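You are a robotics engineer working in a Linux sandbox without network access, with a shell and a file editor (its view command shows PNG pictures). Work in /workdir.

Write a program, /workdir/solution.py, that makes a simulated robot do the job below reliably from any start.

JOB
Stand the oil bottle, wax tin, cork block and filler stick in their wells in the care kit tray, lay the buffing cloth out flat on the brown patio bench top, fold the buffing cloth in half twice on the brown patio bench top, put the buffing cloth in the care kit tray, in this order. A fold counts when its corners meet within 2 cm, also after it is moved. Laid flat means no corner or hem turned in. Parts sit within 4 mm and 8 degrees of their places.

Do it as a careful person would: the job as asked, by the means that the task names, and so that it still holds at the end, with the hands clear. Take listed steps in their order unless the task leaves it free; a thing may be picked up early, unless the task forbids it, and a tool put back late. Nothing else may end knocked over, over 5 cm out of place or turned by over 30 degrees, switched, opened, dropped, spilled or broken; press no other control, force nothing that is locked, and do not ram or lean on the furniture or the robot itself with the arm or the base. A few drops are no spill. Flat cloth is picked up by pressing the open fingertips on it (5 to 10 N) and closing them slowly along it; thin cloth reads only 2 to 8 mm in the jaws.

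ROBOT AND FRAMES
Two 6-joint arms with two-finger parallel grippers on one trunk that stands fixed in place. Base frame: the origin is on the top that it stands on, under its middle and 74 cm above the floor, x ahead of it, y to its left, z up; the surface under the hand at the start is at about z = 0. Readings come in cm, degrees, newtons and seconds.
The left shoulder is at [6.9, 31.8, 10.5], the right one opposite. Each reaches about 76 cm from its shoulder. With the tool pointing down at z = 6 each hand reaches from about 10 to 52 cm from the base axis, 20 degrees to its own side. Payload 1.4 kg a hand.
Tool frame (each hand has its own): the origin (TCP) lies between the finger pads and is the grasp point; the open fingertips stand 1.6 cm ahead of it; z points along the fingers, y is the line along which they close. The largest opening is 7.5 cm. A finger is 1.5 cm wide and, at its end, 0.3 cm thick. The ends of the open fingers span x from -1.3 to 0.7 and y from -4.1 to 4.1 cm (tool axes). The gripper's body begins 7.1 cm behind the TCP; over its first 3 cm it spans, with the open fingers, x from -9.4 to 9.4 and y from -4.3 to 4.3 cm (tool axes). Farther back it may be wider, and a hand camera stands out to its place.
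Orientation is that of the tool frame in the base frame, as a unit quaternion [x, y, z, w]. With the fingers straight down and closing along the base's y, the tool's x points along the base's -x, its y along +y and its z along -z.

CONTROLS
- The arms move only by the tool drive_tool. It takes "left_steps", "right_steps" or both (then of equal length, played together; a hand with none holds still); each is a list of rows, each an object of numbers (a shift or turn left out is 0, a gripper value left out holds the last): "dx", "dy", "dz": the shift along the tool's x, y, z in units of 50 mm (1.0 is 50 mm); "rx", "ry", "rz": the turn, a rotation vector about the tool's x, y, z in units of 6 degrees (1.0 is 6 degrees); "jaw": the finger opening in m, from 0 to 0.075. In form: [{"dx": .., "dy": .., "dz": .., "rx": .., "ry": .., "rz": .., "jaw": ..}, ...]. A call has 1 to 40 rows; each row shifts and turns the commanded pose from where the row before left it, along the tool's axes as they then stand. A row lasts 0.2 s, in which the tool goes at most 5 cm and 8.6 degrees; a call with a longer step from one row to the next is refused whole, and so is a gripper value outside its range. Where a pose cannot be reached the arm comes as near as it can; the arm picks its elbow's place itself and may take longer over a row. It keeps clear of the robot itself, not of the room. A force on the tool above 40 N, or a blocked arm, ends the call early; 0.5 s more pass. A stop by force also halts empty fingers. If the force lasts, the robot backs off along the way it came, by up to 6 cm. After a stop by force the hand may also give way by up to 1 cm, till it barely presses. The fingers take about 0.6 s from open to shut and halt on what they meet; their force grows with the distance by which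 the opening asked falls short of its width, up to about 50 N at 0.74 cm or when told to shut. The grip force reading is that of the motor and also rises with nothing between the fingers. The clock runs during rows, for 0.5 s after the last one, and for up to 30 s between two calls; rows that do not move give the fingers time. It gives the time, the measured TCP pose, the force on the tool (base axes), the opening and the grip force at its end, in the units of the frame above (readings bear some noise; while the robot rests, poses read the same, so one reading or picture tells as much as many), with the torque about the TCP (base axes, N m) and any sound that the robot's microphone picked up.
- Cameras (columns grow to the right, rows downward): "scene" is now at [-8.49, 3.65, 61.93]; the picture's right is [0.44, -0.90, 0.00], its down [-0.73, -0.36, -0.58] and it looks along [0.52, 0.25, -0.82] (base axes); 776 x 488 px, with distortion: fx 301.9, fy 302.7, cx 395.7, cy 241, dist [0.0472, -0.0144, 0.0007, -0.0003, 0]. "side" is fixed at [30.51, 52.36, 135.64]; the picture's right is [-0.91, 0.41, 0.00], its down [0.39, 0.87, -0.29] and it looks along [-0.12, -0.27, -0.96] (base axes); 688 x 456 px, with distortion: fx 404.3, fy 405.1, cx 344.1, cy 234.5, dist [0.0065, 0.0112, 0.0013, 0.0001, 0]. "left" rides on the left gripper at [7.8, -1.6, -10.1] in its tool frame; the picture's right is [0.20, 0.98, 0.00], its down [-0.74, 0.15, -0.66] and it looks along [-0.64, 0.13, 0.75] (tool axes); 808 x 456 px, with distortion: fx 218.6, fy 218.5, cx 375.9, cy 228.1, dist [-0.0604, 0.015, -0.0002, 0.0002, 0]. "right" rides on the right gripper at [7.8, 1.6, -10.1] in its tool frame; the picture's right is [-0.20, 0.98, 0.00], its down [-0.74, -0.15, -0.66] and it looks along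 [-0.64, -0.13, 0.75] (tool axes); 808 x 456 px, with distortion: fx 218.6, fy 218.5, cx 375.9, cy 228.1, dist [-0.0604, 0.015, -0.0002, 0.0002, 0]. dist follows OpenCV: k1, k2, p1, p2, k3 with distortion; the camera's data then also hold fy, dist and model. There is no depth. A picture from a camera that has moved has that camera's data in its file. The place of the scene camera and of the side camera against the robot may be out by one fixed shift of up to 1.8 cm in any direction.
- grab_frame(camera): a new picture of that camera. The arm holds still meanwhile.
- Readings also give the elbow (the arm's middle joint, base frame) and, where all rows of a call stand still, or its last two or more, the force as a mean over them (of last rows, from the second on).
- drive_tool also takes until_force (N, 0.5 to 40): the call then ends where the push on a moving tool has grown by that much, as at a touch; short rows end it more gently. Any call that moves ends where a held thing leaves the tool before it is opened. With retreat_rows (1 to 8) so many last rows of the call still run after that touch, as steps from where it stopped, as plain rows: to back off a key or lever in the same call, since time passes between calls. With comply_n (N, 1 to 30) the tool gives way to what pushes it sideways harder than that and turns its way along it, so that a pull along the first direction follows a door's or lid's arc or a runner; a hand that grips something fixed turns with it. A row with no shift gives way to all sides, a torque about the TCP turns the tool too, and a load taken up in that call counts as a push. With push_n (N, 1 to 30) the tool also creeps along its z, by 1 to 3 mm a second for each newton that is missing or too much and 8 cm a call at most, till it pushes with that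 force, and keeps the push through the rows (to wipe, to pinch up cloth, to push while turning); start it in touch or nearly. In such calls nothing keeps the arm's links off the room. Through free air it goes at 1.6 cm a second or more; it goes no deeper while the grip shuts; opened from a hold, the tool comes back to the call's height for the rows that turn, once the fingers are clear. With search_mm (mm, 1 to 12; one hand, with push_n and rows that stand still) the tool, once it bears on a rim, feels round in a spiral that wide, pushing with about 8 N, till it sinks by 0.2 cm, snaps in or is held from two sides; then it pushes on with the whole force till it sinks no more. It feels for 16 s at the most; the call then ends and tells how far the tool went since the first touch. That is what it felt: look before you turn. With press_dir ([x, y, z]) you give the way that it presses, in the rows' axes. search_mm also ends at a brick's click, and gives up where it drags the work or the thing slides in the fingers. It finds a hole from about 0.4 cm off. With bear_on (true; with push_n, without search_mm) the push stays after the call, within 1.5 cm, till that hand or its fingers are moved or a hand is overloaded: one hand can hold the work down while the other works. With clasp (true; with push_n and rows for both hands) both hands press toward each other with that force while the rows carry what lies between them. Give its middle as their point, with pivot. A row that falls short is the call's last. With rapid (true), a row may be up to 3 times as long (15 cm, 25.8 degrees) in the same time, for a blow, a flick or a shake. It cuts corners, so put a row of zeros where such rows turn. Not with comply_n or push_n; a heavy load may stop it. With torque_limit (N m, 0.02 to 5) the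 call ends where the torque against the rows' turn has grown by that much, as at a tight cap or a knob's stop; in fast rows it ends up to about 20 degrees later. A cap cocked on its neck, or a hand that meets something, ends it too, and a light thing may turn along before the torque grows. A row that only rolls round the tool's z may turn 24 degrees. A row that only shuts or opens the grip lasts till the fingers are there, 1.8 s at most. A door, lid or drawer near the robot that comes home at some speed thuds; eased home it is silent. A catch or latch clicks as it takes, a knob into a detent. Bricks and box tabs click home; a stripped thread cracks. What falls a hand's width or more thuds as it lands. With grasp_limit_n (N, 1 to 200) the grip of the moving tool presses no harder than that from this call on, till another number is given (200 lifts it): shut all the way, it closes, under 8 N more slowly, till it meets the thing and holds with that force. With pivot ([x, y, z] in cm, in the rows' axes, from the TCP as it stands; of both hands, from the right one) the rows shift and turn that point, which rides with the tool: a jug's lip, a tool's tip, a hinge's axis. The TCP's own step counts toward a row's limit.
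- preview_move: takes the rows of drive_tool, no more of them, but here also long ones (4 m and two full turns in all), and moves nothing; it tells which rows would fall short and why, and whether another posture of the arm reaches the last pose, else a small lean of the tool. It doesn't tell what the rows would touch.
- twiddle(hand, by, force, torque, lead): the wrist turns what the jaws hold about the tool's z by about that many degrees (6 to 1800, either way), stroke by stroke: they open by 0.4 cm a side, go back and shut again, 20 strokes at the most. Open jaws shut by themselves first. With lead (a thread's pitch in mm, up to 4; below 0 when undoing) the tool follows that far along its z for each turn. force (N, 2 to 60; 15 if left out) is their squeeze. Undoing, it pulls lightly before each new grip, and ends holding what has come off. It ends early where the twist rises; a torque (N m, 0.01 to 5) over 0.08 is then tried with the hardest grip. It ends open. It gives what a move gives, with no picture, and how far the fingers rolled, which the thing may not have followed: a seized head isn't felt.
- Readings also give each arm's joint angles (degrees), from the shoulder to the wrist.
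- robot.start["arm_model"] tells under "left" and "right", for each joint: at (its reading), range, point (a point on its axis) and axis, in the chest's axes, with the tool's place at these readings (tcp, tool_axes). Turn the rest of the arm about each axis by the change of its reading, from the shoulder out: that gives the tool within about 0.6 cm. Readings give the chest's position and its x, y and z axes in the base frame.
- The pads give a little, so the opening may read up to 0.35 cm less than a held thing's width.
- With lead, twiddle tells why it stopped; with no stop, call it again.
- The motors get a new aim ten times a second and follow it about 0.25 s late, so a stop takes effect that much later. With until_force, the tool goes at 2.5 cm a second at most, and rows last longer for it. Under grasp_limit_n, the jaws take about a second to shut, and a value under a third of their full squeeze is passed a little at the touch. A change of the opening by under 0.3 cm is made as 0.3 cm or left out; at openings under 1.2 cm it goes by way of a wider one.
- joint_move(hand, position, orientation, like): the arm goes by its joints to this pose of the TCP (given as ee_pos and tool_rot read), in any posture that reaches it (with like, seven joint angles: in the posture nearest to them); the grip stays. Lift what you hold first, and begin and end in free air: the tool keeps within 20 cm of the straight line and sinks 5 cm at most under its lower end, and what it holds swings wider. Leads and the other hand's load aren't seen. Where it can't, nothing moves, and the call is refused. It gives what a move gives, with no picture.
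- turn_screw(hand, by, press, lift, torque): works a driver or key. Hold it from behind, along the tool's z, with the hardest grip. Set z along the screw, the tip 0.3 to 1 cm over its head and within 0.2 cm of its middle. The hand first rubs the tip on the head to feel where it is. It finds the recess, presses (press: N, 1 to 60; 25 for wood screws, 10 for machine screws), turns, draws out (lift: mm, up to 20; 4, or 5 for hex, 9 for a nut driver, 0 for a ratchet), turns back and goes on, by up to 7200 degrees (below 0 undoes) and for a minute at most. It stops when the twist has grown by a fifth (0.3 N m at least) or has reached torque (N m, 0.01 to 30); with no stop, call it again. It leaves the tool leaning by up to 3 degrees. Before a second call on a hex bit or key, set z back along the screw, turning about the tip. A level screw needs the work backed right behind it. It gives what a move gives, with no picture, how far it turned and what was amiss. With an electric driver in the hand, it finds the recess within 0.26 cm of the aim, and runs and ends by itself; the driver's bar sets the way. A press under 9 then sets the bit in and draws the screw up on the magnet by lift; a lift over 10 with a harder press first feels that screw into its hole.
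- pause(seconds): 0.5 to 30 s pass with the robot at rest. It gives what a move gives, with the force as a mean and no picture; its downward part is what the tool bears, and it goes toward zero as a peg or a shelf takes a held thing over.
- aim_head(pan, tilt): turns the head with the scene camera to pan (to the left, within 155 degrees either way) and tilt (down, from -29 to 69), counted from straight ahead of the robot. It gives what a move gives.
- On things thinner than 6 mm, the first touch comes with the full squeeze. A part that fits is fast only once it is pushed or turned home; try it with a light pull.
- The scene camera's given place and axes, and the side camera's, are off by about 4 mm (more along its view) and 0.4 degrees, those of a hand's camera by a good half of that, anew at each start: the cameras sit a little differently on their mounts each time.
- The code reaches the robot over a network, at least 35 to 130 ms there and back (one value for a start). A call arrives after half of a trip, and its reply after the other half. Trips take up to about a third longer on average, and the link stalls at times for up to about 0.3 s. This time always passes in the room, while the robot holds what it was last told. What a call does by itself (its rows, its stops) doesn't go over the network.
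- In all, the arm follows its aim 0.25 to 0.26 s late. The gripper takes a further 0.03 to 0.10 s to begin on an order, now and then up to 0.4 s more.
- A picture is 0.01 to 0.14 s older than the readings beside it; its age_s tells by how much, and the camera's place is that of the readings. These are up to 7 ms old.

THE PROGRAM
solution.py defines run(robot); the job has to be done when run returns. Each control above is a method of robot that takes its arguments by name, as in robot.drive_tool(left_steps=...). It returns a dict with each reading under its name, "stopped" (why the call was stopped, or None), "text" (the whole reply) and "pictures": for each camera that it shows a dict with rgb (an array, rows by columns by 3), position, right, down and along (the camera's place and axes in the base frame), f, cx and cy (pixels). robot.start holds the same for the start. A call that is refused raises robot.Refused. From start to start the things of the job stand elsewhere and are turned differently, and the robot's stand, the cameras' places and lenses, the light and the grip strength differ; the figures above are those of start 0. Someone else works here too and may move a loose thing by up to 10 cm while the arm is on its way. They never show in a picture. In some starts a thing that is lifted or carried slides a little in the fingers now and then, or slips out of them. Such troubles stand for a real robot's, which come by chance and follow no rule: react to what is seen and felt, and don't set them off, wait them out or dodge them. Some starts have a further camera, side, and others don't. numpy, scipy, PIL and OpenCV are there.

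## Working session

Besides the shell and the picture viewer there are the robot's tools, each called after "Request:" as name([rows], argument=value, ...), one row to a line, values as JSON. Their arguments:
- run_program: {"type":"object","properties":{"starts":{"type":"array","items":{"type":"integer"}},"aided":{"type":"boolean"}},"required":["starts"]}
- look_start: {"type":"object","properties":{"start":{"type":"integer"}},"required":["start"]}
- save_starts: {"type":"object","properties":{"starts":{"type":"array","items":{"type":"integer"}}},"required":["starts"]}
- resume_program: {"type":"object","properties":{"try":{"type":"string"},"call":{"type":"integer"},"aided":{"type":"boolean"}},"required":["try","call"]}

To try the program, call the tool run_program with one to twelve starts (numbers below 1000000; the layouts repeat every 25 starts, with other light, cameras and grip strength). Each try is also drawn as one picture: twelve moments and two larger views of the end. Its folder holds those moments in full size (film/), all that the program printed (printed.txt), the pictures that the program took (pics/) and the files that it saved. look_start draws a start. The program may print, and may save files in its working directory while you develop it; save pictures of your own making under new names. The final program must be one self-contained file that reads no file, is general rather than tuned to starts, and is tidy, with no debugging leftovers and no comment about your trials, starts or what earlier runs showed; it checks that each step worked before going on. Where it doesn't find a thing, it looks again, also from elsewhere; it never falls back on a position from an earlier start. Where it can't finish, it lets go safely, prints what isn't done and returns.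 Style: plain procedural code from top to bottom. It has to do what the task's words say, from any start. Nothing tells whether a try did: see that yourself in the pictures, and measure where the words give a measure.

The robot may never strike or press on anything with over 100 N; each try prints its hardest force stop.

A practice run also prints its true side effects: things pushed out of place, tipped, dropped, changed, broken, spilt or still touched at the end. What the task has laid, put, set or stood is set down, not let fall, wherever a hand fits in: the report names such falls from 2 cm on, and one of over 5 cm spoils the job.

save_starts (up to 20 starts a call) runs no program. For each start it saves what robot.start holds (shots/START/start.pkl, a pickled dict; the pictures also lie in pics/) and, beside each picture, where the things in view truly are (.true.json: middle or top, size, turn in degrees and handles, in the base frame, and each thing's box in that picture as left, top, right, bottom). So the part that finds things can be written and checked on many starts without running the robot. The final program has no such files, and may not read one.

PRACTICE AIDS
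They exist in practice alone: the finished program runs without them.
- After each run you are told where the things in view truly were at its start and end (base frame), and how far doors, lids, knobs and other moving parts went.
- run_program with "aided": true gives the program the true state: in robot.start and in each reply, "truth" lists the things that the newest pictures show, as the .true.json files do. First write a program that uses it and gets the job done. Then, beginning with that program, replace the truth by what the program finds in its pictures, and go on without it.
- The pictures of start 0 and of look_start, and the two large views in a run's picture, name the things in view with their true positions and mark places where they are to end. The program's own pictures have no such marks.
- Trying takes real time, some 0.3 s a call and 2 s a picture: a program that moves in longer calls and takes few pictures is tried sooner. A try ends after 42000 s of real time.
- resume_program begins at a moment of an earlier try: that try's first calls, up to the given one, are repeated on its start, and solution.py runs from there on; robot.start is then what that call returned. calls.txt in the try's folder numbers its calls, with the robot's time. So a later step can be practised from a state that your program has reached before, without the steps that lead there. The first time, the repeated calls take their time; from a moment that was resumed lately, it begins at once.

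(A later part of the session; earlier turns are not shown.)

```bash
cd /workdir/dev; cat src/40_motion.py src/20_hand.py
```

```text
# --------------------------------------------------------------------------- moving


class Trouble(Exception):
    """A step didn't go as planned; its text says how."""


def read_pose(reading, hand):
    return np.array(reading[hand + "_ee_pos"], float), Rotation.from_quat(reading[hand + "_tool_rot"]).as_matrix()


def note(job, reading):
    """Keep the readings of a reply."""
    job.reading = reading
    for hand, side in zip(HANDS, (-1, 1)):
        j = reading[hand + "_joint angles"]
        job.q[hand] = np.array([side * j[0], j[1], j[3] - 90, j[4] - 90, -side * (j[5] - 90), -side * j[6]])


def tool(job, hand):
    return true_pose(job, hand, job.q[hand])


def width(job, hand):
    return job.reading[hand + "_width"]


def reachable(job, hand, pose):
    return joints_for(job, hand, pose) is not None


def row_between(a, b):
    shift, turn = a[1].T @ (b[0] - a[0]) / 5, rotvec(a[1].T @ b[1]) / 6
    return dict(zip(("dx", "dy", "dz", "rx", "ry", "rz"), np.r_[shift, turn].round(6).tolist()))


def steps_between(a, b, step, turn):
    return max(norm(b[0] - a[0]) / step, norm(rotvec(a[1].T @ b[1])) / turn)


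def drive(job, rows, **options):
    """Play rows; gives why the call was stopped or fell short, and then the arms are commanded to where they are."""
    try:
        note(job, job.robot.drive_tool(**{hand + "_steps": steps for hand, steps in rows.items()}, **options))
    except job.robot.Refused as refusal:
        raise Trouble(refusal)
    problem = job.reading["stopped"] or next((line for line in job.reading["text"].splitlines() if "out of reach" in line), None)
    if problem:
        job.command.update({hand: read_pose(job.reading, hand) for hand in (HANDS if job.reading["stopped"] else rows)})
    return problem


def send(job, commands, jaws=None, **options):
    """Play equally long lists of commanded poses, splitting the steps that are too long for a row.

    jaws gives a hand's opening, or a list of openings for its steps. Cloth that shifts between the fingers
    stops a call as a lost thing does; then the rest is played on.
    """
    count, openings = len(next(iter(commands.values()))), {hand: np.atleast_1d(opening) for hand, opening in (jaws or {}).items()}
    poses, hands, done, stops = {hand: commands.get(hand, [job.command[hand]] * count) for hand in HANDS}, list(commands), 0, 0
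    while done < count:
        rows, steps, last = {hand: [] for hand in hands}, [], dict(job.command)
        for k in range(done, count):
            pieces = 1 + int(max(steps_between(last[hand], poses[hand][k], 4.8, 8.3) for hand in hands))
            if len(steps) + pieces > 40 and steps:
                break
            steps += [k] * pieces
            for hand in hands:
                between = [blend(last[hand], poses[hand][k], piece / pieces) for piece in range(pieces + 1)]
                rows[hand] += [row_between(a, b) for a, b in zip(between, between[1:])]
                last[hand] = poses[hand][k]
                if hand in openings and (k < len(openings[hand]) or stops and k == done):
                    rows[hand][-pieces]["jaw"] = min(float(openings[hand][min(k, len(openings[hand]) - 1)]), 7.5) / 100
        previous, job.command, done = job.command, last, steps[-1] + 1
        try:
            problem = drive(job, rows, **options)
        except Trouble:
            job.command = previous
            raise
        if problem:
            row = re.search(r"row (\d+).*held thing left", problem)
            if not row or not job.on_cloth or stops > 8:
                raise Trouble(problem)
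            hands, done, stops = HANDS, steps[min(int(row[1]), len(steps)) - 1], stops + 1


def give(hand, q, force):
    """How far the soft joints give way when the fingertips bear down with a force."""
    tips = [tip_of(forward(hand, q + 0.1 * step))[2] for step in np.r_[np.zeros((1, 6)), np.eye(6)]]
    return np.degrees(force * np.degrees((np.array(tips[1:]) - tips[0]) / 0.1) / 100 / STIFFNESS)


def keeps_apart(job, paths):
    """Whether the arms keep their berth along these paths, or at least come no nearer than they are."""
    least = min(job.berth, arm_gap(job, job.q) - 0.3)
    return all(arm_gap(job, {**job.q, **dict(zip(paths, step))}) > least for step in zip(*paths.values()))


def follow(job, paths, jaws=None, forces=None, **options):
    """Take the joints through equally long paths, each command leading by the joint's friction.

    forces tells for each hand and step how hard the fingertips are to bear down.
    """
    if not keeps_apart(job, paths):
        raise Trouble("the arms would meet")
    commands = {}
    for hand, path in paths.items():
        previous, commanded = job.q[hand], inverse(hand, job.command[hand])
        lead = 0 if commanded is None else np.clip(commanded - previous, -FRICTION_LAG, FRICTION_LAG)
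        commands[hand] = []
        for k, q in enumerate(path):
            aim = q - give(hand, q, forces[hand][k]) if forces else q
            moves = np.abs(aim - previous) > 0.04
            lead, previous = np.where(moves, np.sign(aim - previous) * FRICTION_LAG, lead), np.where(moves, aim, previous)
            commands[hand].append(forward(hand, aim + lead))
    send(job, commands, jaws, **options)


def learn_drift(job, hand, q, share=0.25):
    """After a free move to these joint angles, correct what the arm is believed to be commanded to."""
    wanted, reached = forward(hand, q), forward(hand, job.q[hand])
    miss = np.r_[reached[0] - wanted[0], rotvec(reached[1] @ wanted[1].T)]
    job.command[hand] = nudge(job.command[hand], miss * max(share, 0.8 * (norm(miss[:3]) > 0.6)))
    return norm(miss[:3])


def eased(length):
    """Shares of a way of so many full steps, with shorter steps at both ends."""
    speeds = np.r_[0.35, 0.7, np.ones(max(0, math.ceil(length - 1.8))), 0.6, 0.3] if length > 1 else np.ones(2)
    return np.cumsum(speeds) / speeds.sum()


def must_reach(job, hand, pose):
    q = joints_for(job, hand, pose, -8)
    if q is None:
        raise Trouble(f"the {hand} hand can't reach {pose[0].round(1)}")
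    return np.clip(q, JOINT_LOW, JOINT_HIGH)


def glide(job, routes, step=2.5, jaws=None):
    """Move the hands in straight lines through their routes' poses, in step with each other."""
    routes = {hand: [tool(job, hand), *route] for hand, route in routes.items()}
    legs = np.max([[steps_between(a, b, step, 6) + 1e-6 for a, b in zip(route, route[1:])] for route in routes.values()], axis=0)
    marks = np.interp(eased(legs.sum()) * legs.sum(), np.r_[0, np.cumsum(legs)], np.arange(len(legs) + 1))
    places = [(min(int(mark), len(legs) - 1), mark) for mark in marks]
    follow(job, {hand: [must_reach(job, hand, blend(route[leg], route[leg + 1], mark - leg)) for leg, mark in places]
                 for hand, route in routes.items()}, jaws)


def joint_paths(job, routes, step=3.5):
    """Paths that turn each joint evenly from one pose of a route to the next, in step with each other."""
    stops = {hand: np.array([job.q[hand], *(must_reach(job, hand, pose) for pose in route)]) for hand, route in routes.items()}
    legs = 1e-6
    for hand, qs in stops.items():
        poses = [[forward(hand, q) for q in np.linspace(a, b, 5)] for a, b in zip(qs, qs[1:])]
        legs = np.maximum(legs, [4 * max(steps_between(a, b, step, 7) for a, b in zip(leg, leg[1:])) for leg in poses])
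    marks = eased(legs.sum()) * legs.sum()
    return {hand: np.array([np.interp(marks, np.r_[0, np.cumsum(legs)], joint) for joint in qs.T]).T
            for hand, qs in stops.items()}


def raised(job, hand, pose, height):
    """The pose lifted straight up till the fingertips are at least at that height."""
    tip = tip_of(pose)
    return pose if tip[2] >= height else nearest_pose(job, hand, at_height(tip, height), pose[1], joints_for(job, hand, pose))


def spare_room(job, hand, path, opening):
    """By how much a path clears everything beyond the berth that is wanted; that is less near its two ends."""
    poses = [true_pose(job, hand, q) for q in (job.q[hand], *path)]
    tips, room = np.array([tip_of(pose) for pose in poses]), clearance(job, hand, poses, opening)
    spare = []
    for values, wanted in ((room, 2.5), (tips[:, 2], 6.0)):
        allowed = [values[end] - 0.3 + 0.4 * np.linalg.norm(tips[:, :2] - tips[end, :2], axis=1) for end in (0, -1)]
        spare.append((values - np.minimum(wanted, np.min(allowed, axis=0))).min())
    return min(spare)


def travel(job, goals, jaws=None):
    """Take the hands to their goals through free air, going as high as it takes to clear everything."""
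    options = []
    for height in (0, 8, 10.5, 13, 16, 20, 25, 30):
        paths = joint_paths(job, {hand: [raised(job, hand, pose, height * share) for pose, share in (
            (tool(job, hand), 0.5), (tool(job, hand), 1), (goal, 1), (goal, 0.5), (goal, 0))] for hand, goal in goals.items()})
        options.append((min(spare_room(job, hand, path, max(width(job, hand), (jaws or {}).get(hand, 0)))
                            for hand, path in paths.items()), paths))
        if options[-1][0] >= 0:
            break
    spare, paths = max(options, key=lambda option: option[0])
    if spare < -1.2:
        raise Trouble("there is no free way for the hand")
    if len(goals) == 2 and not keeps_apart(job, paths):
        for hand in HANDS if keeps_apart(job, {"left": paths["left"]}) else HANDS[::-1]:
            travel(job, {hand: goals[hand]}, jaws and {hand: jaws[hand]})
        return
    follow(job, paths, jaws)
    if max(learn_drift(job, hand, path[-1]) for hand, path in paths.items()) > 3.5:
        raise Trouble("a hand didn't get to its place")


def carry(job, routes, axes=None, step=2.5):
    """Move the fingertips in straight lines through points, the tools keeping as near as they can to these axes."""
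    poses = {hand: [] for hand in routes}
    for hand, route in routes.items():
        start, q = tool(job, hand), job.q[hand]
        points = np.array([tip_of(start), *route], float)
        for along in np.arange(1, 3 * len(route) + 1) / 3:
            tip = np.array([np.interp(along, np.arange(len(points)), values) for values in points.T])
            wanted = blend(start, (start[0], axes[hand]), min(1.0, along / min(2, len(route))))[1] if axes else start[1]
            poses[hand].append(nearest_pose(job, hand, tip, wanted, q))
            q = must_reach(job, hand, poses[hand][-1])
    follow(job, joint_paths(job, poses, step))


def come_to(job, goals, step=1.5):
    """Go straight to poses nearby, let the arms settle and learn how far they fall short."""
    glide(job, {hand: [pose] for hand, pose in goals.items()}, step)
    note(job, job.robot.pause(seconds=0.5))
    for hand, pose in goals.items():
        learn_drift(job, hand, must_reach(job, hand, pose), 0.5)


def set_jaws(job, openings, **options):
    """Open or shut the fingers of still hands through these lists of openings."""
    send(job, {hand: [job.command[hand]] * len(steps) for hand, steps in openings.items()}, openings, **options)


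def bearing(hand, point):
    return heading(point[:2] - ARM_BASE[hand][:2])


def within_reach(job, hand, pose, margin=4.0):
    """The pose, with the tool tipped outward by as little as it takes for the arm to get there."""
    axis = -rot_z(bearing(hand, pose[0]))[:, 1]
    for tip in np.arange(0, 100, 1.5):
        tipped = pose[0], rot(axis * tip) @ pose[1]
        if joints_for(job, hand, tipped, margin) is not None:
            return tipped
    raise Trouble(f"the {hand} hand can't reach {pose[0].round(1)}")


def nearest_pose(job, hand, tip, axes, q=None):
    """The pose with the fingertips at a point whose axes come as near to these as the arm allows without going straight."""
    exact = joints_for(job, hand, tip_pose(tip, axes), 7)
    if exact is not None and exact[2] > STRETCHED:
        return tip_pose(tip, axes)
    low, high = joint_low(tip[2] + 1.6) + 7, JOINT_HIGH - 7
    q = np.array([bearing(hand, tip), 20, -10, -60, 0, 0]) if q is None else np.clip(q, low + 0.1, high - 0.1)

    def misfit(q):
        pose = true_pose(job, hand, q)
        out = (pose[0] - pose[1] @ TOOL_OFFSET - ARM_BASE[hand])[:2] @ direction(q[0])
        return np.r_[(tip_of(pose) - tip) * 60, rotvec(pose[1] @ axes.T), 30 * max(0, 5 - out), 2 * max(0, STRETCHED - q[2])]

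    pose = true_pose(job, hand, least_squares(misfit, q, bounds=(low, high), max_nfev=40, ftol=1e-4).x)
    if norm(tip_of(pose) - tip) > 0.5:
        raise Trouble(f"the {hand} hand can't reach {np.round(tip, 1)}")
    return pose


def easy_pose(job, hand, point, roll=0.0, pitch=0.0):
    """The tool at a point, tipped outward by that pitch or as much more as it takes to get there."""
    point = np.asarray(point, float)
    return within_reach(job, hand, (point, rot_z(bearing(hand, point)) @ rot_y(-pitch) @ rot_z(roll) @ DOWN))


def rest_pose(job, hand, angle=None):
    """Raised and turned outward, clear of the work and of the scene camera's view of it."""
    angle = (55 if hand == "left" else -70) if angle is None else angle
    return easy_pose(job, hand, at_height(ARM_BASE[hand][:2] + 30 * direction(angle), 24), pitch=30)


def park(job, hands=HANDS):
    away = {hand: rest_pose(job, hand) for hand in hands if norm(rest_pose(job, hand)[0] - tool(job, hand)[0]) > 3}
    if away:
        travel(job, away)
# --------------------------------------------------------------------------- the hand's shape


def box_corners(xs, ys, zs):
    return np.array([(x, y, z) for x in xs for y in ys for z in zs], float)


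def finger_corners(side, opening):
    """The corners of a finger in the tool's frame: four at its tip, then four at its root."""
    inner = side * opening / 2
    return np.r_[box_corners((-1.2, 0.6), (inner, inner + side * 0.35), (1.6,)),
                 box_corners((-6.2, 1.8), (inner, inner + side * 2.1), (-6.6,))]


def hide_hand(view, mount, opening):
    """Mark the pixels that show the camera's own gripper."""
    body = box_corners((-9.4, 1.2), (-6.0, 6.0), (-7.1, -9.0))
    mask = np.zeros(view.hidden.shape, np.uint8)
    for corners in (finger_corners(1, opening), finger_corners(-1, opening), body):
        cv2.fillConvexPoly(mask, cv2.convexHull(project(view, corners, mount).astype(np.int32)), 1)
    view.hidden = cv2.dilate(mask, np.ones((17, 17))) > 0
    view.hidden[int(project(view, body, mount)[:, 1].min()) + 40:] = True


def hand_points(job, hand, opening):
    """Points all over the fingers, what they hold, the gripper's body and its camera, in the tool's frame."""
    points = [job.load[hand], box_corners(np.linspace(-9.4, 1.2, 7), np.linspace(-4.8, 4.8, 7), (-7.1, -10.0, -13.0)),
              box_corners((-8.0, -4.4, -0.8), (-3.5, 0.0, 3.5), (-16.0, -19.0)),
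              job.mount[hand][0] + box_corners(*[(-1.7, 0.0, 1.7)] * 3)]
    for side in (-1, 1):
        tip, root = finger_corners(side, opening).reshape(2, 4, 3)
        for share in np.linspace(0, 1, 8):
            level = tip + (root - tip) * share
            points += [level, (level[:2] + level[2:]) / 2]
    return np.concatenate(points)


def distance_to(thing, points):
    """How far points are from a thing: a cylinder or a box, with its pose at the middle of its foot."""
    local = (points - thing.pose[0]) @ thing.pose[1]
    if len(thing.size) == 1:
        beyond = np.stack([np.linalg.norm(local[..., :2], axis=-1) - thing.size[0],
                           np.abs(local[..., 2] - thing.height / 2) - thing.height / 2], -1)
    else:
        beyond = np.abs(local) - (*thing.size, thing.height)
    return np.linalg.norm(np.maximum(beyond, 0), axis=-1) + np.minimum(beyond.max(-1), 0)


def obstacles(job):
    """The camera's pole, the arms' feet, the tray's walls and the parts as far as they are known, these with a berth."""
    things = [SimpleNamespace(pose=(at_height(centre, 0), np.eye(3)), size=(radius,), height=height) for centre, radius, height in (
        ((0, 0), 2.5, 70.0), ((0, 0), 5.0, 14.0), (ARM_BASE["left"], 7.4, 17.0), (ARM_BASE["right"], 7.4, 17.0))]
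    things += [SimpleNamespace(pose=compose(job.tray, (at_height(centre, 0), np.eye(3))), size=half, height=TRAY_HEIGHT)
               for centre, half in TRAY_WALLS if job.tray]
    return things + [SimpleNamespace(pose=job.places[part.name], size=np.add(part.size, 0.4), height=part.height + 0.5)
                     for part in PARTS if part.name in job.places]


def wrist_motor(q, pose):
    """The middle of the motor that stands out from the wrist."""
    return place_points(pose, -TOOL_OFFSET) + rot_z(q[0]) @ rot_y(sum(q[1:4])) @ (5.6, 0, -0.9)


def clearance(job, hand, poses, opening):
    """The least distance between the hand and the things around, for each of these poses."""
    points = hand_points(job, hand, opening)
    may_touch = (points[:, 2] > -3) & (np.arange(len(points)) >= len(job.load[hand]))
    points = np.array([place_points(pose, points) for pose in poses])
    joints = [inverse(hand, pose) for pose in poses]
    motors = np.array([pose[0] + 30 * UP if q is None else wrist_motor(q, pose) for q, pose in zip(joints, poses)])
    return np.min([points[:, ~may_touch, 2].min(1)] + [np.minimum(distance_to(thing, points).min(1), distance_to(thing, motors) - 3.4)
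                                                       for thing in obstacles(job)], axis=0)


def arm_gap(job, q):
    """The room between the two arms at these joint angles, each taken as a string of balls."""
    radii, clouds = np.r_[[5.0] * 7, 7.0, 6.5, 5.5, [4.5] * 3, 3.7, 4.2, 4.2, 4.0, 3.7, 2.6, 2.2], []
    for hand in HANDS:
        elbow, wrist, pose = chain(hand, q[hand])
        gripper = [(-4.4, 0, -16.6), (-4.4, 0, -12.1), (-4.4, 0, -8.1), (-2, 0, -4.1), (0, 0, 0), job.mount[hand][0]]
        clouds.append(np.r_[np.linspace(ARM_BASE[hand] + SHOULDER_OUT * rot_z(q[hand][0])[:, 0], elbow, 7),
                            np.linspace(elbow, wrist, 7)[1:], [wrist_motor(q[hand], pose)], place_points(pose, gripper)])
    return (np.linalg.norm(clouds[0][:, None] - clouds[1], axis=-1) - radii[:, None] - radii).min()
```

```bash
cd /workdir/dev; cat src/70_cloth.py src/72_pinch.py
```

```text
# --------------------------------------------------------------------------- seeing the cloth


def yellowness(view):
    """Near 1 on the cloth, near 0 on wood and on white."""
    r, g, b = cv2.split(smooth(view, 0.7))
    return np.clip((g - b - 0.39 * (r - b)) / (g + b + 12) / 0.16, 0, 1) * (r > 0.9 * g)


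def cloth_hue(view):
    """Like yellowness, but for close views, in which the cloth turns pale where it is seen at a slant."""
    r, g, b = cv2.split(smooth(view, 0.7))
    hue, sure = (g - b) / (np.abs(r - b) + 6), yellowness(view) > 0.9
    return np.clip(1 + (hue - (np.median(hue[sure]) if sure.any() else 0.7)) / 0.24, 0, 1) * (g - b > 0.14 * (g + b))


def cloth_shape(job, view, z=0.2, least=0.5, cell=0.2):
    """The largest yellow patch, the tin aside, mapped on the level z, or None. Its outline runs anticlockwise."""
    tin = PARTS[1]
    hide_part(view, tin, seat_pose(job, tin))
    ground = grid_points((-25, 75), (-75, 100), cell, z)
    yellow = sample(yellowness(view) * ~view.hidden, project(view, ground))
    mask = cv2.morphologyEx((yellow > least).astype(np.uint8), cv2.MORPH_OPEN, np.ones((3, 3)))
    _, patches = cv2.connectedComponents(cv2.morphologyEx(mask, cv2.MORPH_CLOSE, np.ones((5, 5))))
    areas = np.bincount(patches.ravel(), ((yellow > 0.85) * (patches > 0)).ravel()) * cell ** 2
    if areas.max() < 30:
        return None
    contour = cv2.findContours((patches == areas.argmax()).astype(np.uint8), cv2.RETR_EXTERNAL, cv2.CHAIN_APPROX_NONE)[0][0]
    mask = cv2.drawContours(np.zeros_like(mask), [contour], 0, 1, -1)
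    points = ground[mask > 0][:, :2]
    return SimpleNamespace(outline=ground[contour[:, 0, 1], contour[:, 0, 0], :2], points=points, middle=points.mean(0),
                           cover=len(points) * (cell / CLOTH_SIDE) ** 2, cell=cell, origin=ground[0, 0, :2], level=z,
                           depth=cv2.distanceTransform(mask, cv2.DIST_L2, 5) * cell)


def depth_in(shape, points):
    """How far points lie inside the shape's outline."""
    return sample(shape.depth, ((points - shape.origin) / shape.cell)[..., ::-1])


def see_cloth(job):
    """Get the arms out of the way and look for the cloth: on the bench first, then to the sides."""
    park(job)
    shape = cloth_shape(job, look_towards(job, (36, -18)))
    if shape and shape.middle[1] < 25:
        return shape
    travel(job, {"left": rest_pose(job, "left", 0)})
    for place in ((10, 60), (30, 40), (30, -45)):
        shape = cloth_shape(job, look_towards(job, place))
        if shape:
            return shape
    raise Trouble("the cloth isn't in sight")


def bench_edge(job):
    """The x at which the reddish bench top ends ahead of the robot."""
    park(job)
    view, ground = look_towards(job, (36, -18)), grid_points((45, 75), (-36, -6), 0.25)
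    r, g, _ = cv2.split(smooth(view, 1.0))
    redness = np.median(sample(np.log((r + 3) / (g + 3)), project(view, ground)), axis=1)
    return ground[4 + np.argmax(redness[:-8] - redness[8:]), 0, 0]


def hem_pixels(view, yellow, points, normals, reach):
    """Which of these points of an outline have the cloth's edge within reach along their normals, and the edge's pixels."""
    pixels = project(view, points[:, None] + np.linspace(-reach, reach, 41)[:, None] * normals[:, None])
    inside = sample(yellow, pixels) > 0.5
    found = visible(view, pixels).all(1) & inside[:, :2].all(1) & ~inside[:, -2:].any(1)
    return found, project(view, points + ((inside.mean(1) - 0.5) * 2 * reach)[:, None] * normals)[found]


def aim_by_cloth(job, hand, shape):
    """Correct where the fingertips are reckoned to be, by the cloth's outline in the hand's picture."""
    job.errors[hand][6:9] -= job.aim[hand]
    job.aim[hand] = np.zeros(3)
    view, tip = look(job, hand), tip_of(tool(job, hand))
    reckoned, yellow, change = view.pose, cloth_hue(view), np.zeros(6)
    along = np.roll(shape.outline, -4, 0) - np.roll(shape.outline, 4, 0)
    normals = np.c_[along[:, 1], -along[:, 0], np.zeros(len(along))] / (np.linalg.norm(along, axis=1)[:, None] + 1e-9)
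    points = np.c_[shape.outline, np.full(len(along), shape.level)]
    near = np.flatnonzero(np.linalg.norm(points - tip, axis=1) < 27)[::4]
    for reach in (4.0, 2.4, 1.4, 1.0):
        found, pixels = hem_pixels(view, yellow, points[near], normals[near], reach)
        if found.sum() < 8:
            return
        seen, facing = points[near[found]], normals[near[found]]

        def misfit(change):
            view.pose = nudge(reckoned, change)
            off = ((on_plane(view, pixels, shape.level) - seen) * facing).sum(1)
            return np.r_[off / (0.15 + np.linalg.norm(seen - tip, axis=1) / 70), change / (0.6, 0.6, 0.5, 0.3, 0.3, 0.5)]

        change = least_squares(misfit, change, loss="soft_l1", max_nfev=15).x
        view.pose = nudge(reckoned, change)
    job.aim[hand] = at_height(compose(view.pose, compose(invert(reckoned), (tip, np.eye(3))))[0] - tip, 0)
    job.errors[hand][6:9] += job.aim[hand]
    job.trace("aim", hand, job.aim[hand], change[2:], found.sum(), round(np.median(np.abs(misfit(change))), 1))


def cloth_reach(job, hand, line):
    """How far the cloth reaches to the left and to the right of a line through the fingertips, by the hand's camera."""
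    view, frame = look(job, hand), (at_height(tip_of(tool(job, hand)), 0.2), rot_z(line))
    band, yellow = grid_points((0, 4), (8, 23), 0.1) * (1 if hand == "left" else -1, 1, 1), cloth_hue(view)
    inside = [sample(yellow, project(view, place_points(frame, band * (1, side, 1)))) > 0.5 for side in (1, -1)]
    return [8 + 0.1 * np.median(np.cumprod(rows | np.roll(rows, -6, 1) & (np.arange(rows.shape[1]) < 140), 1).sum(1)) for rows in inside]


def sharp_corners(outline, most=125):
    """Indices of the points where an outline turns a corner of at most so many degrees."""
    ahead, behind = np.roll(outline, -18, 0) - outline, np.roll(outline, 18, 0) - outline
    angles = np.degrees(np.arctan2(ahead[:, 0] * behind[:, 1] - ahead[:, 1] * behind[:, 0], (ahead * behind).sum(1))) % 360
    angles += np.arange(len(angles)) * 1e-6
    least = np.min([np.roll(angles, shift) for shift in range(-15, 16)], axis=0)
    return np.flatnonzero((angles == least) & (angles < most))


def stretches(outline, corners, first, way):
    """Stretches of an outline from one of its corners, one way round: where each ends, how far it bows, and if at a corner."""
    order = (first + way * np.arange(len(outline) // 2)) % len(outline)
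    points = outline[order] - outline[first]
    lengths = np.linalg.norm(points, axis=1) + 1e-9
    inward = way * np.tril(points[:, None, 0] * points[:, 1] - points[:, None, 1] * points[:, 0]) / lengths[:, None]
    bows = np.maximum(-inward, inward / 2).max(1)
    ends = {*np.flatnonzero(np.isin(order, corners)), *(np.argmax(lengths > length) for length in (21, 24.5, 28, 31.5))}
    return [(outline[order[end]], bows[end], order[end] in corners) for end in ends if 19 < lengths[end] < CLOTH_SIDE + 3]


def four_sides(shape):
    """The quadrilateral that fits a shape: its corners, anticlockwise from the far left, the sides that follow them,
    how much cloth is missing at each corner, and how far the far side is shifted to the left against the near one."""
    centre, size, angle = cv2.minAreaRect(shape.outline.astype(np.float32))
    corners = cv2.boxPoints((centre, size, angle)).astype(float)
    turn = wrap(angle, 90)
    corners = corners[np.argsort([(heading(corner - centre) - turn) % 360 for corner in corners])]
    for band in (4.0, 2.0, 1.2):
        lines = []
        for a, b in zip(corners, np.roll(corners, -1, 0)):
            along, out = (shape.outline - a) @ unit(b - a) / norm(b - a), (shape.outline - a) @ direction(heading(b - a) - 90)
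            points = shape.outline[(np.abs(along - 0.5) < 0.42) & (np.abs(out) < band)]
            dx, dy, x, y = cv2.fitLine(np.r_[points, [a, b]].astype(np.float32), cv2.DIST_L1, 0, 0.01, 0.01).ravel()
            lines.append((-dy, dx, dy * x - dx * y))
        crossings = np.cross(np.roll(lines, 1, 0), lines)
        corners = crossings[:, :2] / crossings[:, 2:]
    tips = np.array([shape.outline[np.argsort(shape.outline @ unit(shape.middle - corner))[:3]].mean(0) for corner in corners])
    return SimpleNamespace(corners=corners, sides=np.linalg.norm(np.roll(corners, -1, 0) - corners, axis=1),
                           gaps=np.linalg.norm(shape.points - corners[:, None], axis=-1).min(1),
                           shear=(norm(tips[0] - tips[2]) - norm(tips[1] - tips[3])) / math.sqrt(2))
# --------------------------------------------------------------------------- pinching the cloth


def pinch_pose(job, hand, point, yaw, room=1.2):
    """The most upright clear pose, short of a straight arm, with level fingertips on a point and the tool turned to a heading."""
    level, options = float(ground_level(job, at_height(point, 0))), []
    for pitch in range(-36, 41, 4):
        poses = [tip_pose(at_height(point, level + z), attitude(yaw, pitch)) for z in (0, 4)]
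        joints = [joints_for(job, hand, pose, 6) for pose in poses]
        if all(q is not None for q in joints):
            options.append((abs(pitch - 1) + max(0, STRETCHED - joints[0][2]), poses))
    return next((poses[0] for _, poses in sorted(options, key=lambda option: option[0]) if clearance(job, hand, poses, 5).min() > room), None)


def pinch_near(job, hand, shape, target, yaw, margin, skews):
    """The cost and pose of the best pinch near a point of the outline, with both fingertips well on the cloth.

    skews gives the cost of each turn of the tool away from the heading yaw.
    """
    points = shape.points[np.linalg.norm(shape.points - target, axis=1) < 8]
    options = []
    for skew, cost in skews.items():
        across = direction(yaw + skew + 90) * PINCH_OPENING / 2
        fits = np.min([depth_in(shape, points + side * across) for side in (-1, 0, 1)], axis=0) > margin
        if fits.any():
            point = points[np.argmin(np.linalg.norm(points - target, axis=1) + 100 * ~fits)]
            pose = pinch_pose(job, hand, point, yaw + skew)
            if pose:
                failures = sum(norm(point - spot) < 2.5 for spot in job.failed_spots)
                options.append((cost + norm(point - target) + 5 * (1 + pose[1][2, 2]) + 4 * failures, pose))
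    return min(options, key=lambda option: option[0], default=(math.inf, None))


def yaw_of(pose):
    return wrap(heading(pose[1][:, 1]) - 90)


def bear_down(job, spots, forces, heights=(), shares=(0.6, 1)):
    """Bring the fingertips down at these poses through these heights and press with growing shares of these forces."""
    follow(job, {hand: [must_reach(job, hand, above(pose, z)) for z in (*heights, *[0.1] * len(shares))] for hand, pose in spots.items()},
           forces={hand: np.r_[np.zeros(len(heights)), shares] * forces[hand] for hand in spots})


def press(job, spots, forces):
    """Settle just over these poses, then put the fingertips down and press with these forces."""
    come_to(job, {hand: above(pose, 1.6) for hand, pose in spots.items()})
    bear_down(job, spots, forces, (1.2, 0.7, 0.3, 0.1), (0.2, 0.5, 0.8, 1))


def shut_along(job, spots, force, opening, pressed=True):
    """Close the pressed fingertips slowly to an opening; should a call be stopped, press again and go on."""
    for _ in range(8):
        try:
            if not pressed:
                bear_down(job, spots, dict.fromkeys(spots, force))
            steps = 1 + int(max(width(job, hand) - opening for hand in spots) / 0.45)
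            return set_jaws(job, {hand: np.linspace(width(job, hand), opening, steps + 1)[1:] if opening else [0] * 3
                                  for hand in spots}, grasp_limit_n=200)
        except Trouble:
            pressed = False


def pinch(job, spots, force=7.0, gathered=1.3):
    """Press the open fingertips on the cloth at these poses and close them along it, easing off for the last squeeze."""
    press(job, spots, dict.fromkeys(spots, force))
    shut_along(job, spots, force, gathered)
    shut_along(job, spots, 4.0, 0, False)


def holds_cloth(job, hand):
    return 0.185 < width(job, hand) < 3


def let_go(job, hands, opening=PINCH_OPENING, rise=6.0):
    """Open the fingers and lift them off the cloth."""
    set_jaws(job, {hand: [opening] for hand in hands})
    carry(job, {hand: [tip_of(tool(job, hand)) + rise * UP] for hand in hands}, step=2)


def stroke(job, spots, shifts, jaws=None, force=3.0, rise=6.0):
    """Press the fingertips lightly on the cloth at these poses and slide them along the bench."""
    paths = {}
    for hand, pose in spots.items():
        poses = [pose] + [nearest_pose(job, hand, tip_of(pose) + at_height(share * shifts[hand], 0.1), pose[1], job.q[hand])
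                          for share in np.linspace(0.2, 1, 5)]
        last = np.argmin(np.r_[clearance(job, hand, poses[1:], PINCH_OPENING + 0.5), 0] > 0.9)
        paths[hand] = [must_reach(job, hand, poses[min(k, last)]) for k in range(1, 6)]
    follow(job, paths, jaws, dict.fromkeys(paths, [force] * 5))
    carry(job, {hand: [tip_of(tool(job, hand)) + rise * UP] for hand in spots}, step=2)


def hover(job, shape, spots, opening):
    """Take the hands over poses on the cloth, and let their cameras correct their aim by its shape, if that is given."""
    travel(job, {hand: above(pose, 4) for hand, pose in spots.items()}, dict.fromkeys(spots, opening))
    if shape:
        note(job, job.robot.pause(seconds=0.5))
        for hand in spots:
            aim_by_cloth(job, hand, shape)


def take(job, shape, spots, aim=True):
    """Pinch the cloth at these poses; a hand that comes up empty tries again a little further in."""
    job.failed_spots += [tip_of(pose)[:2] for pose in spots.values()]
    hover(job, shape if aim else None, spots, PINCH_OPENING)
    for attempt in range(1, 4):
        pinch(job, spots)
        spots = {hand: (pose[0] + at_height(0.6 * unit(shape.middle - tip_of(pose)[:2]), 0), pose[1])
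                 for hand, pose in spots.items() if not holds_cloth(job, hand)}
        if not spots:
            return
        let_go(job, spots, PINCH_OPENING + 0.4 * attempt, 3.5)
    raise Trouble("the fingers don't get hold of the cloth")


def landing_pose(job, hand, point, yaw):
    """A clear pose with level fingertips on a point, turned from this heading by as little as the arm needs."""
    for turn in sorted(range(-112, 113, 8), key=abs):
        pose = pinch_pose(job, hand, point, yaw + turn, 1.5)
        if pose:
            return pose
    raise Trouble(f"the {hand} hand can't get down at {np.round(point, 1)}")


def lay_start(landing, way, height, swing=0.0):
    """Where the fingertips wait before they lay the cloth along a way that ends at the landing pose."""
    return tip_of(landing) + at_height(swing * unit(way) - way, height + swing / 4)


def draw_down(job, landings, way, height, swing=0.0, profile=SWOOP):
    """Draw the hanging cloth down along the bench; a swing back first makes its lower edge land further behind."""
    shares, levels = np.array(profile)
    curve = np.c_[np.outer(shares - 1, way), np.maximum(levels * height, 1.5)]
    lengths = np.r_[0, np.cumsum(np.linalg.norm(np.diff(curve, axis=0), axis=1))]
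    marks = np.r_[np.arange(0 if swing else 2, lengths[-1] - 4, 3.9), lengths[-1] - np.array([3.5, 1.6, 0.5, 0])]
    offsets = [at_height(share * swing * unit(way) - way, height + swing / 4) for share in (0.62, 0.24) if swing]
    offsets += list(np.array([np.interp(marks, lengths, values) for values in curve.T]).T)
    paths = {}
    for hand, landing in landings.items():
        start, paths[hand] = tool(job, hand), [job.q[hand]]
        for offset, share in zip(offsets, np.clip((np.arange(len(offsets)) - 1) / (len(offsets) - 4), 0, 1)):
            pose = nearest_pose(job, hand, tip_of(landing) + offset, blend(start, landing, share)[1], paths[hand][-1])
            paths[hand].append(must_reach(job, hand, pose))
    follow(job, {hand: path[1:] for hand, path in paths.items()})


def put_cloth_down(job):
    """After a mishap, lower what the hands may still hold, beside the tray or where they are, and get them clear."""
    for _ in range(4):
        tips = {hand: tip_of(tool(job, hand)) for hand in HANDS}
        high = {hand: tip for hand, tip in tips.items() if width(job, hand) < 3 and tip[2] > 6}
        try:
            if high:
                middle = np.mean(list(high.values()), axis=0)
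                shift = at_height((36, -20) if len(high) == 2 or "right" in high else (30, left_lane(job) - 8), middle[2]) - middle
                shift *= middle[1] < 40
                carry(job, {hand: [tip + shift, at_height(tip + shift, 4)] for hand, tip in high.items()},
                      {hand: attitude(bearing(hand, tip + shift), 20) for hand, tip in high.items()})
            low = [hand for hand in HANDS if width(job, hand) < 3 or tip_of(tool(job, hand))[2] < 3]
            return let_go(job, low) if low else None
        except Trouble:
            pass
    set_jaws(job, {hand: [PINCH_OPENING] for hand in HANDS})
```

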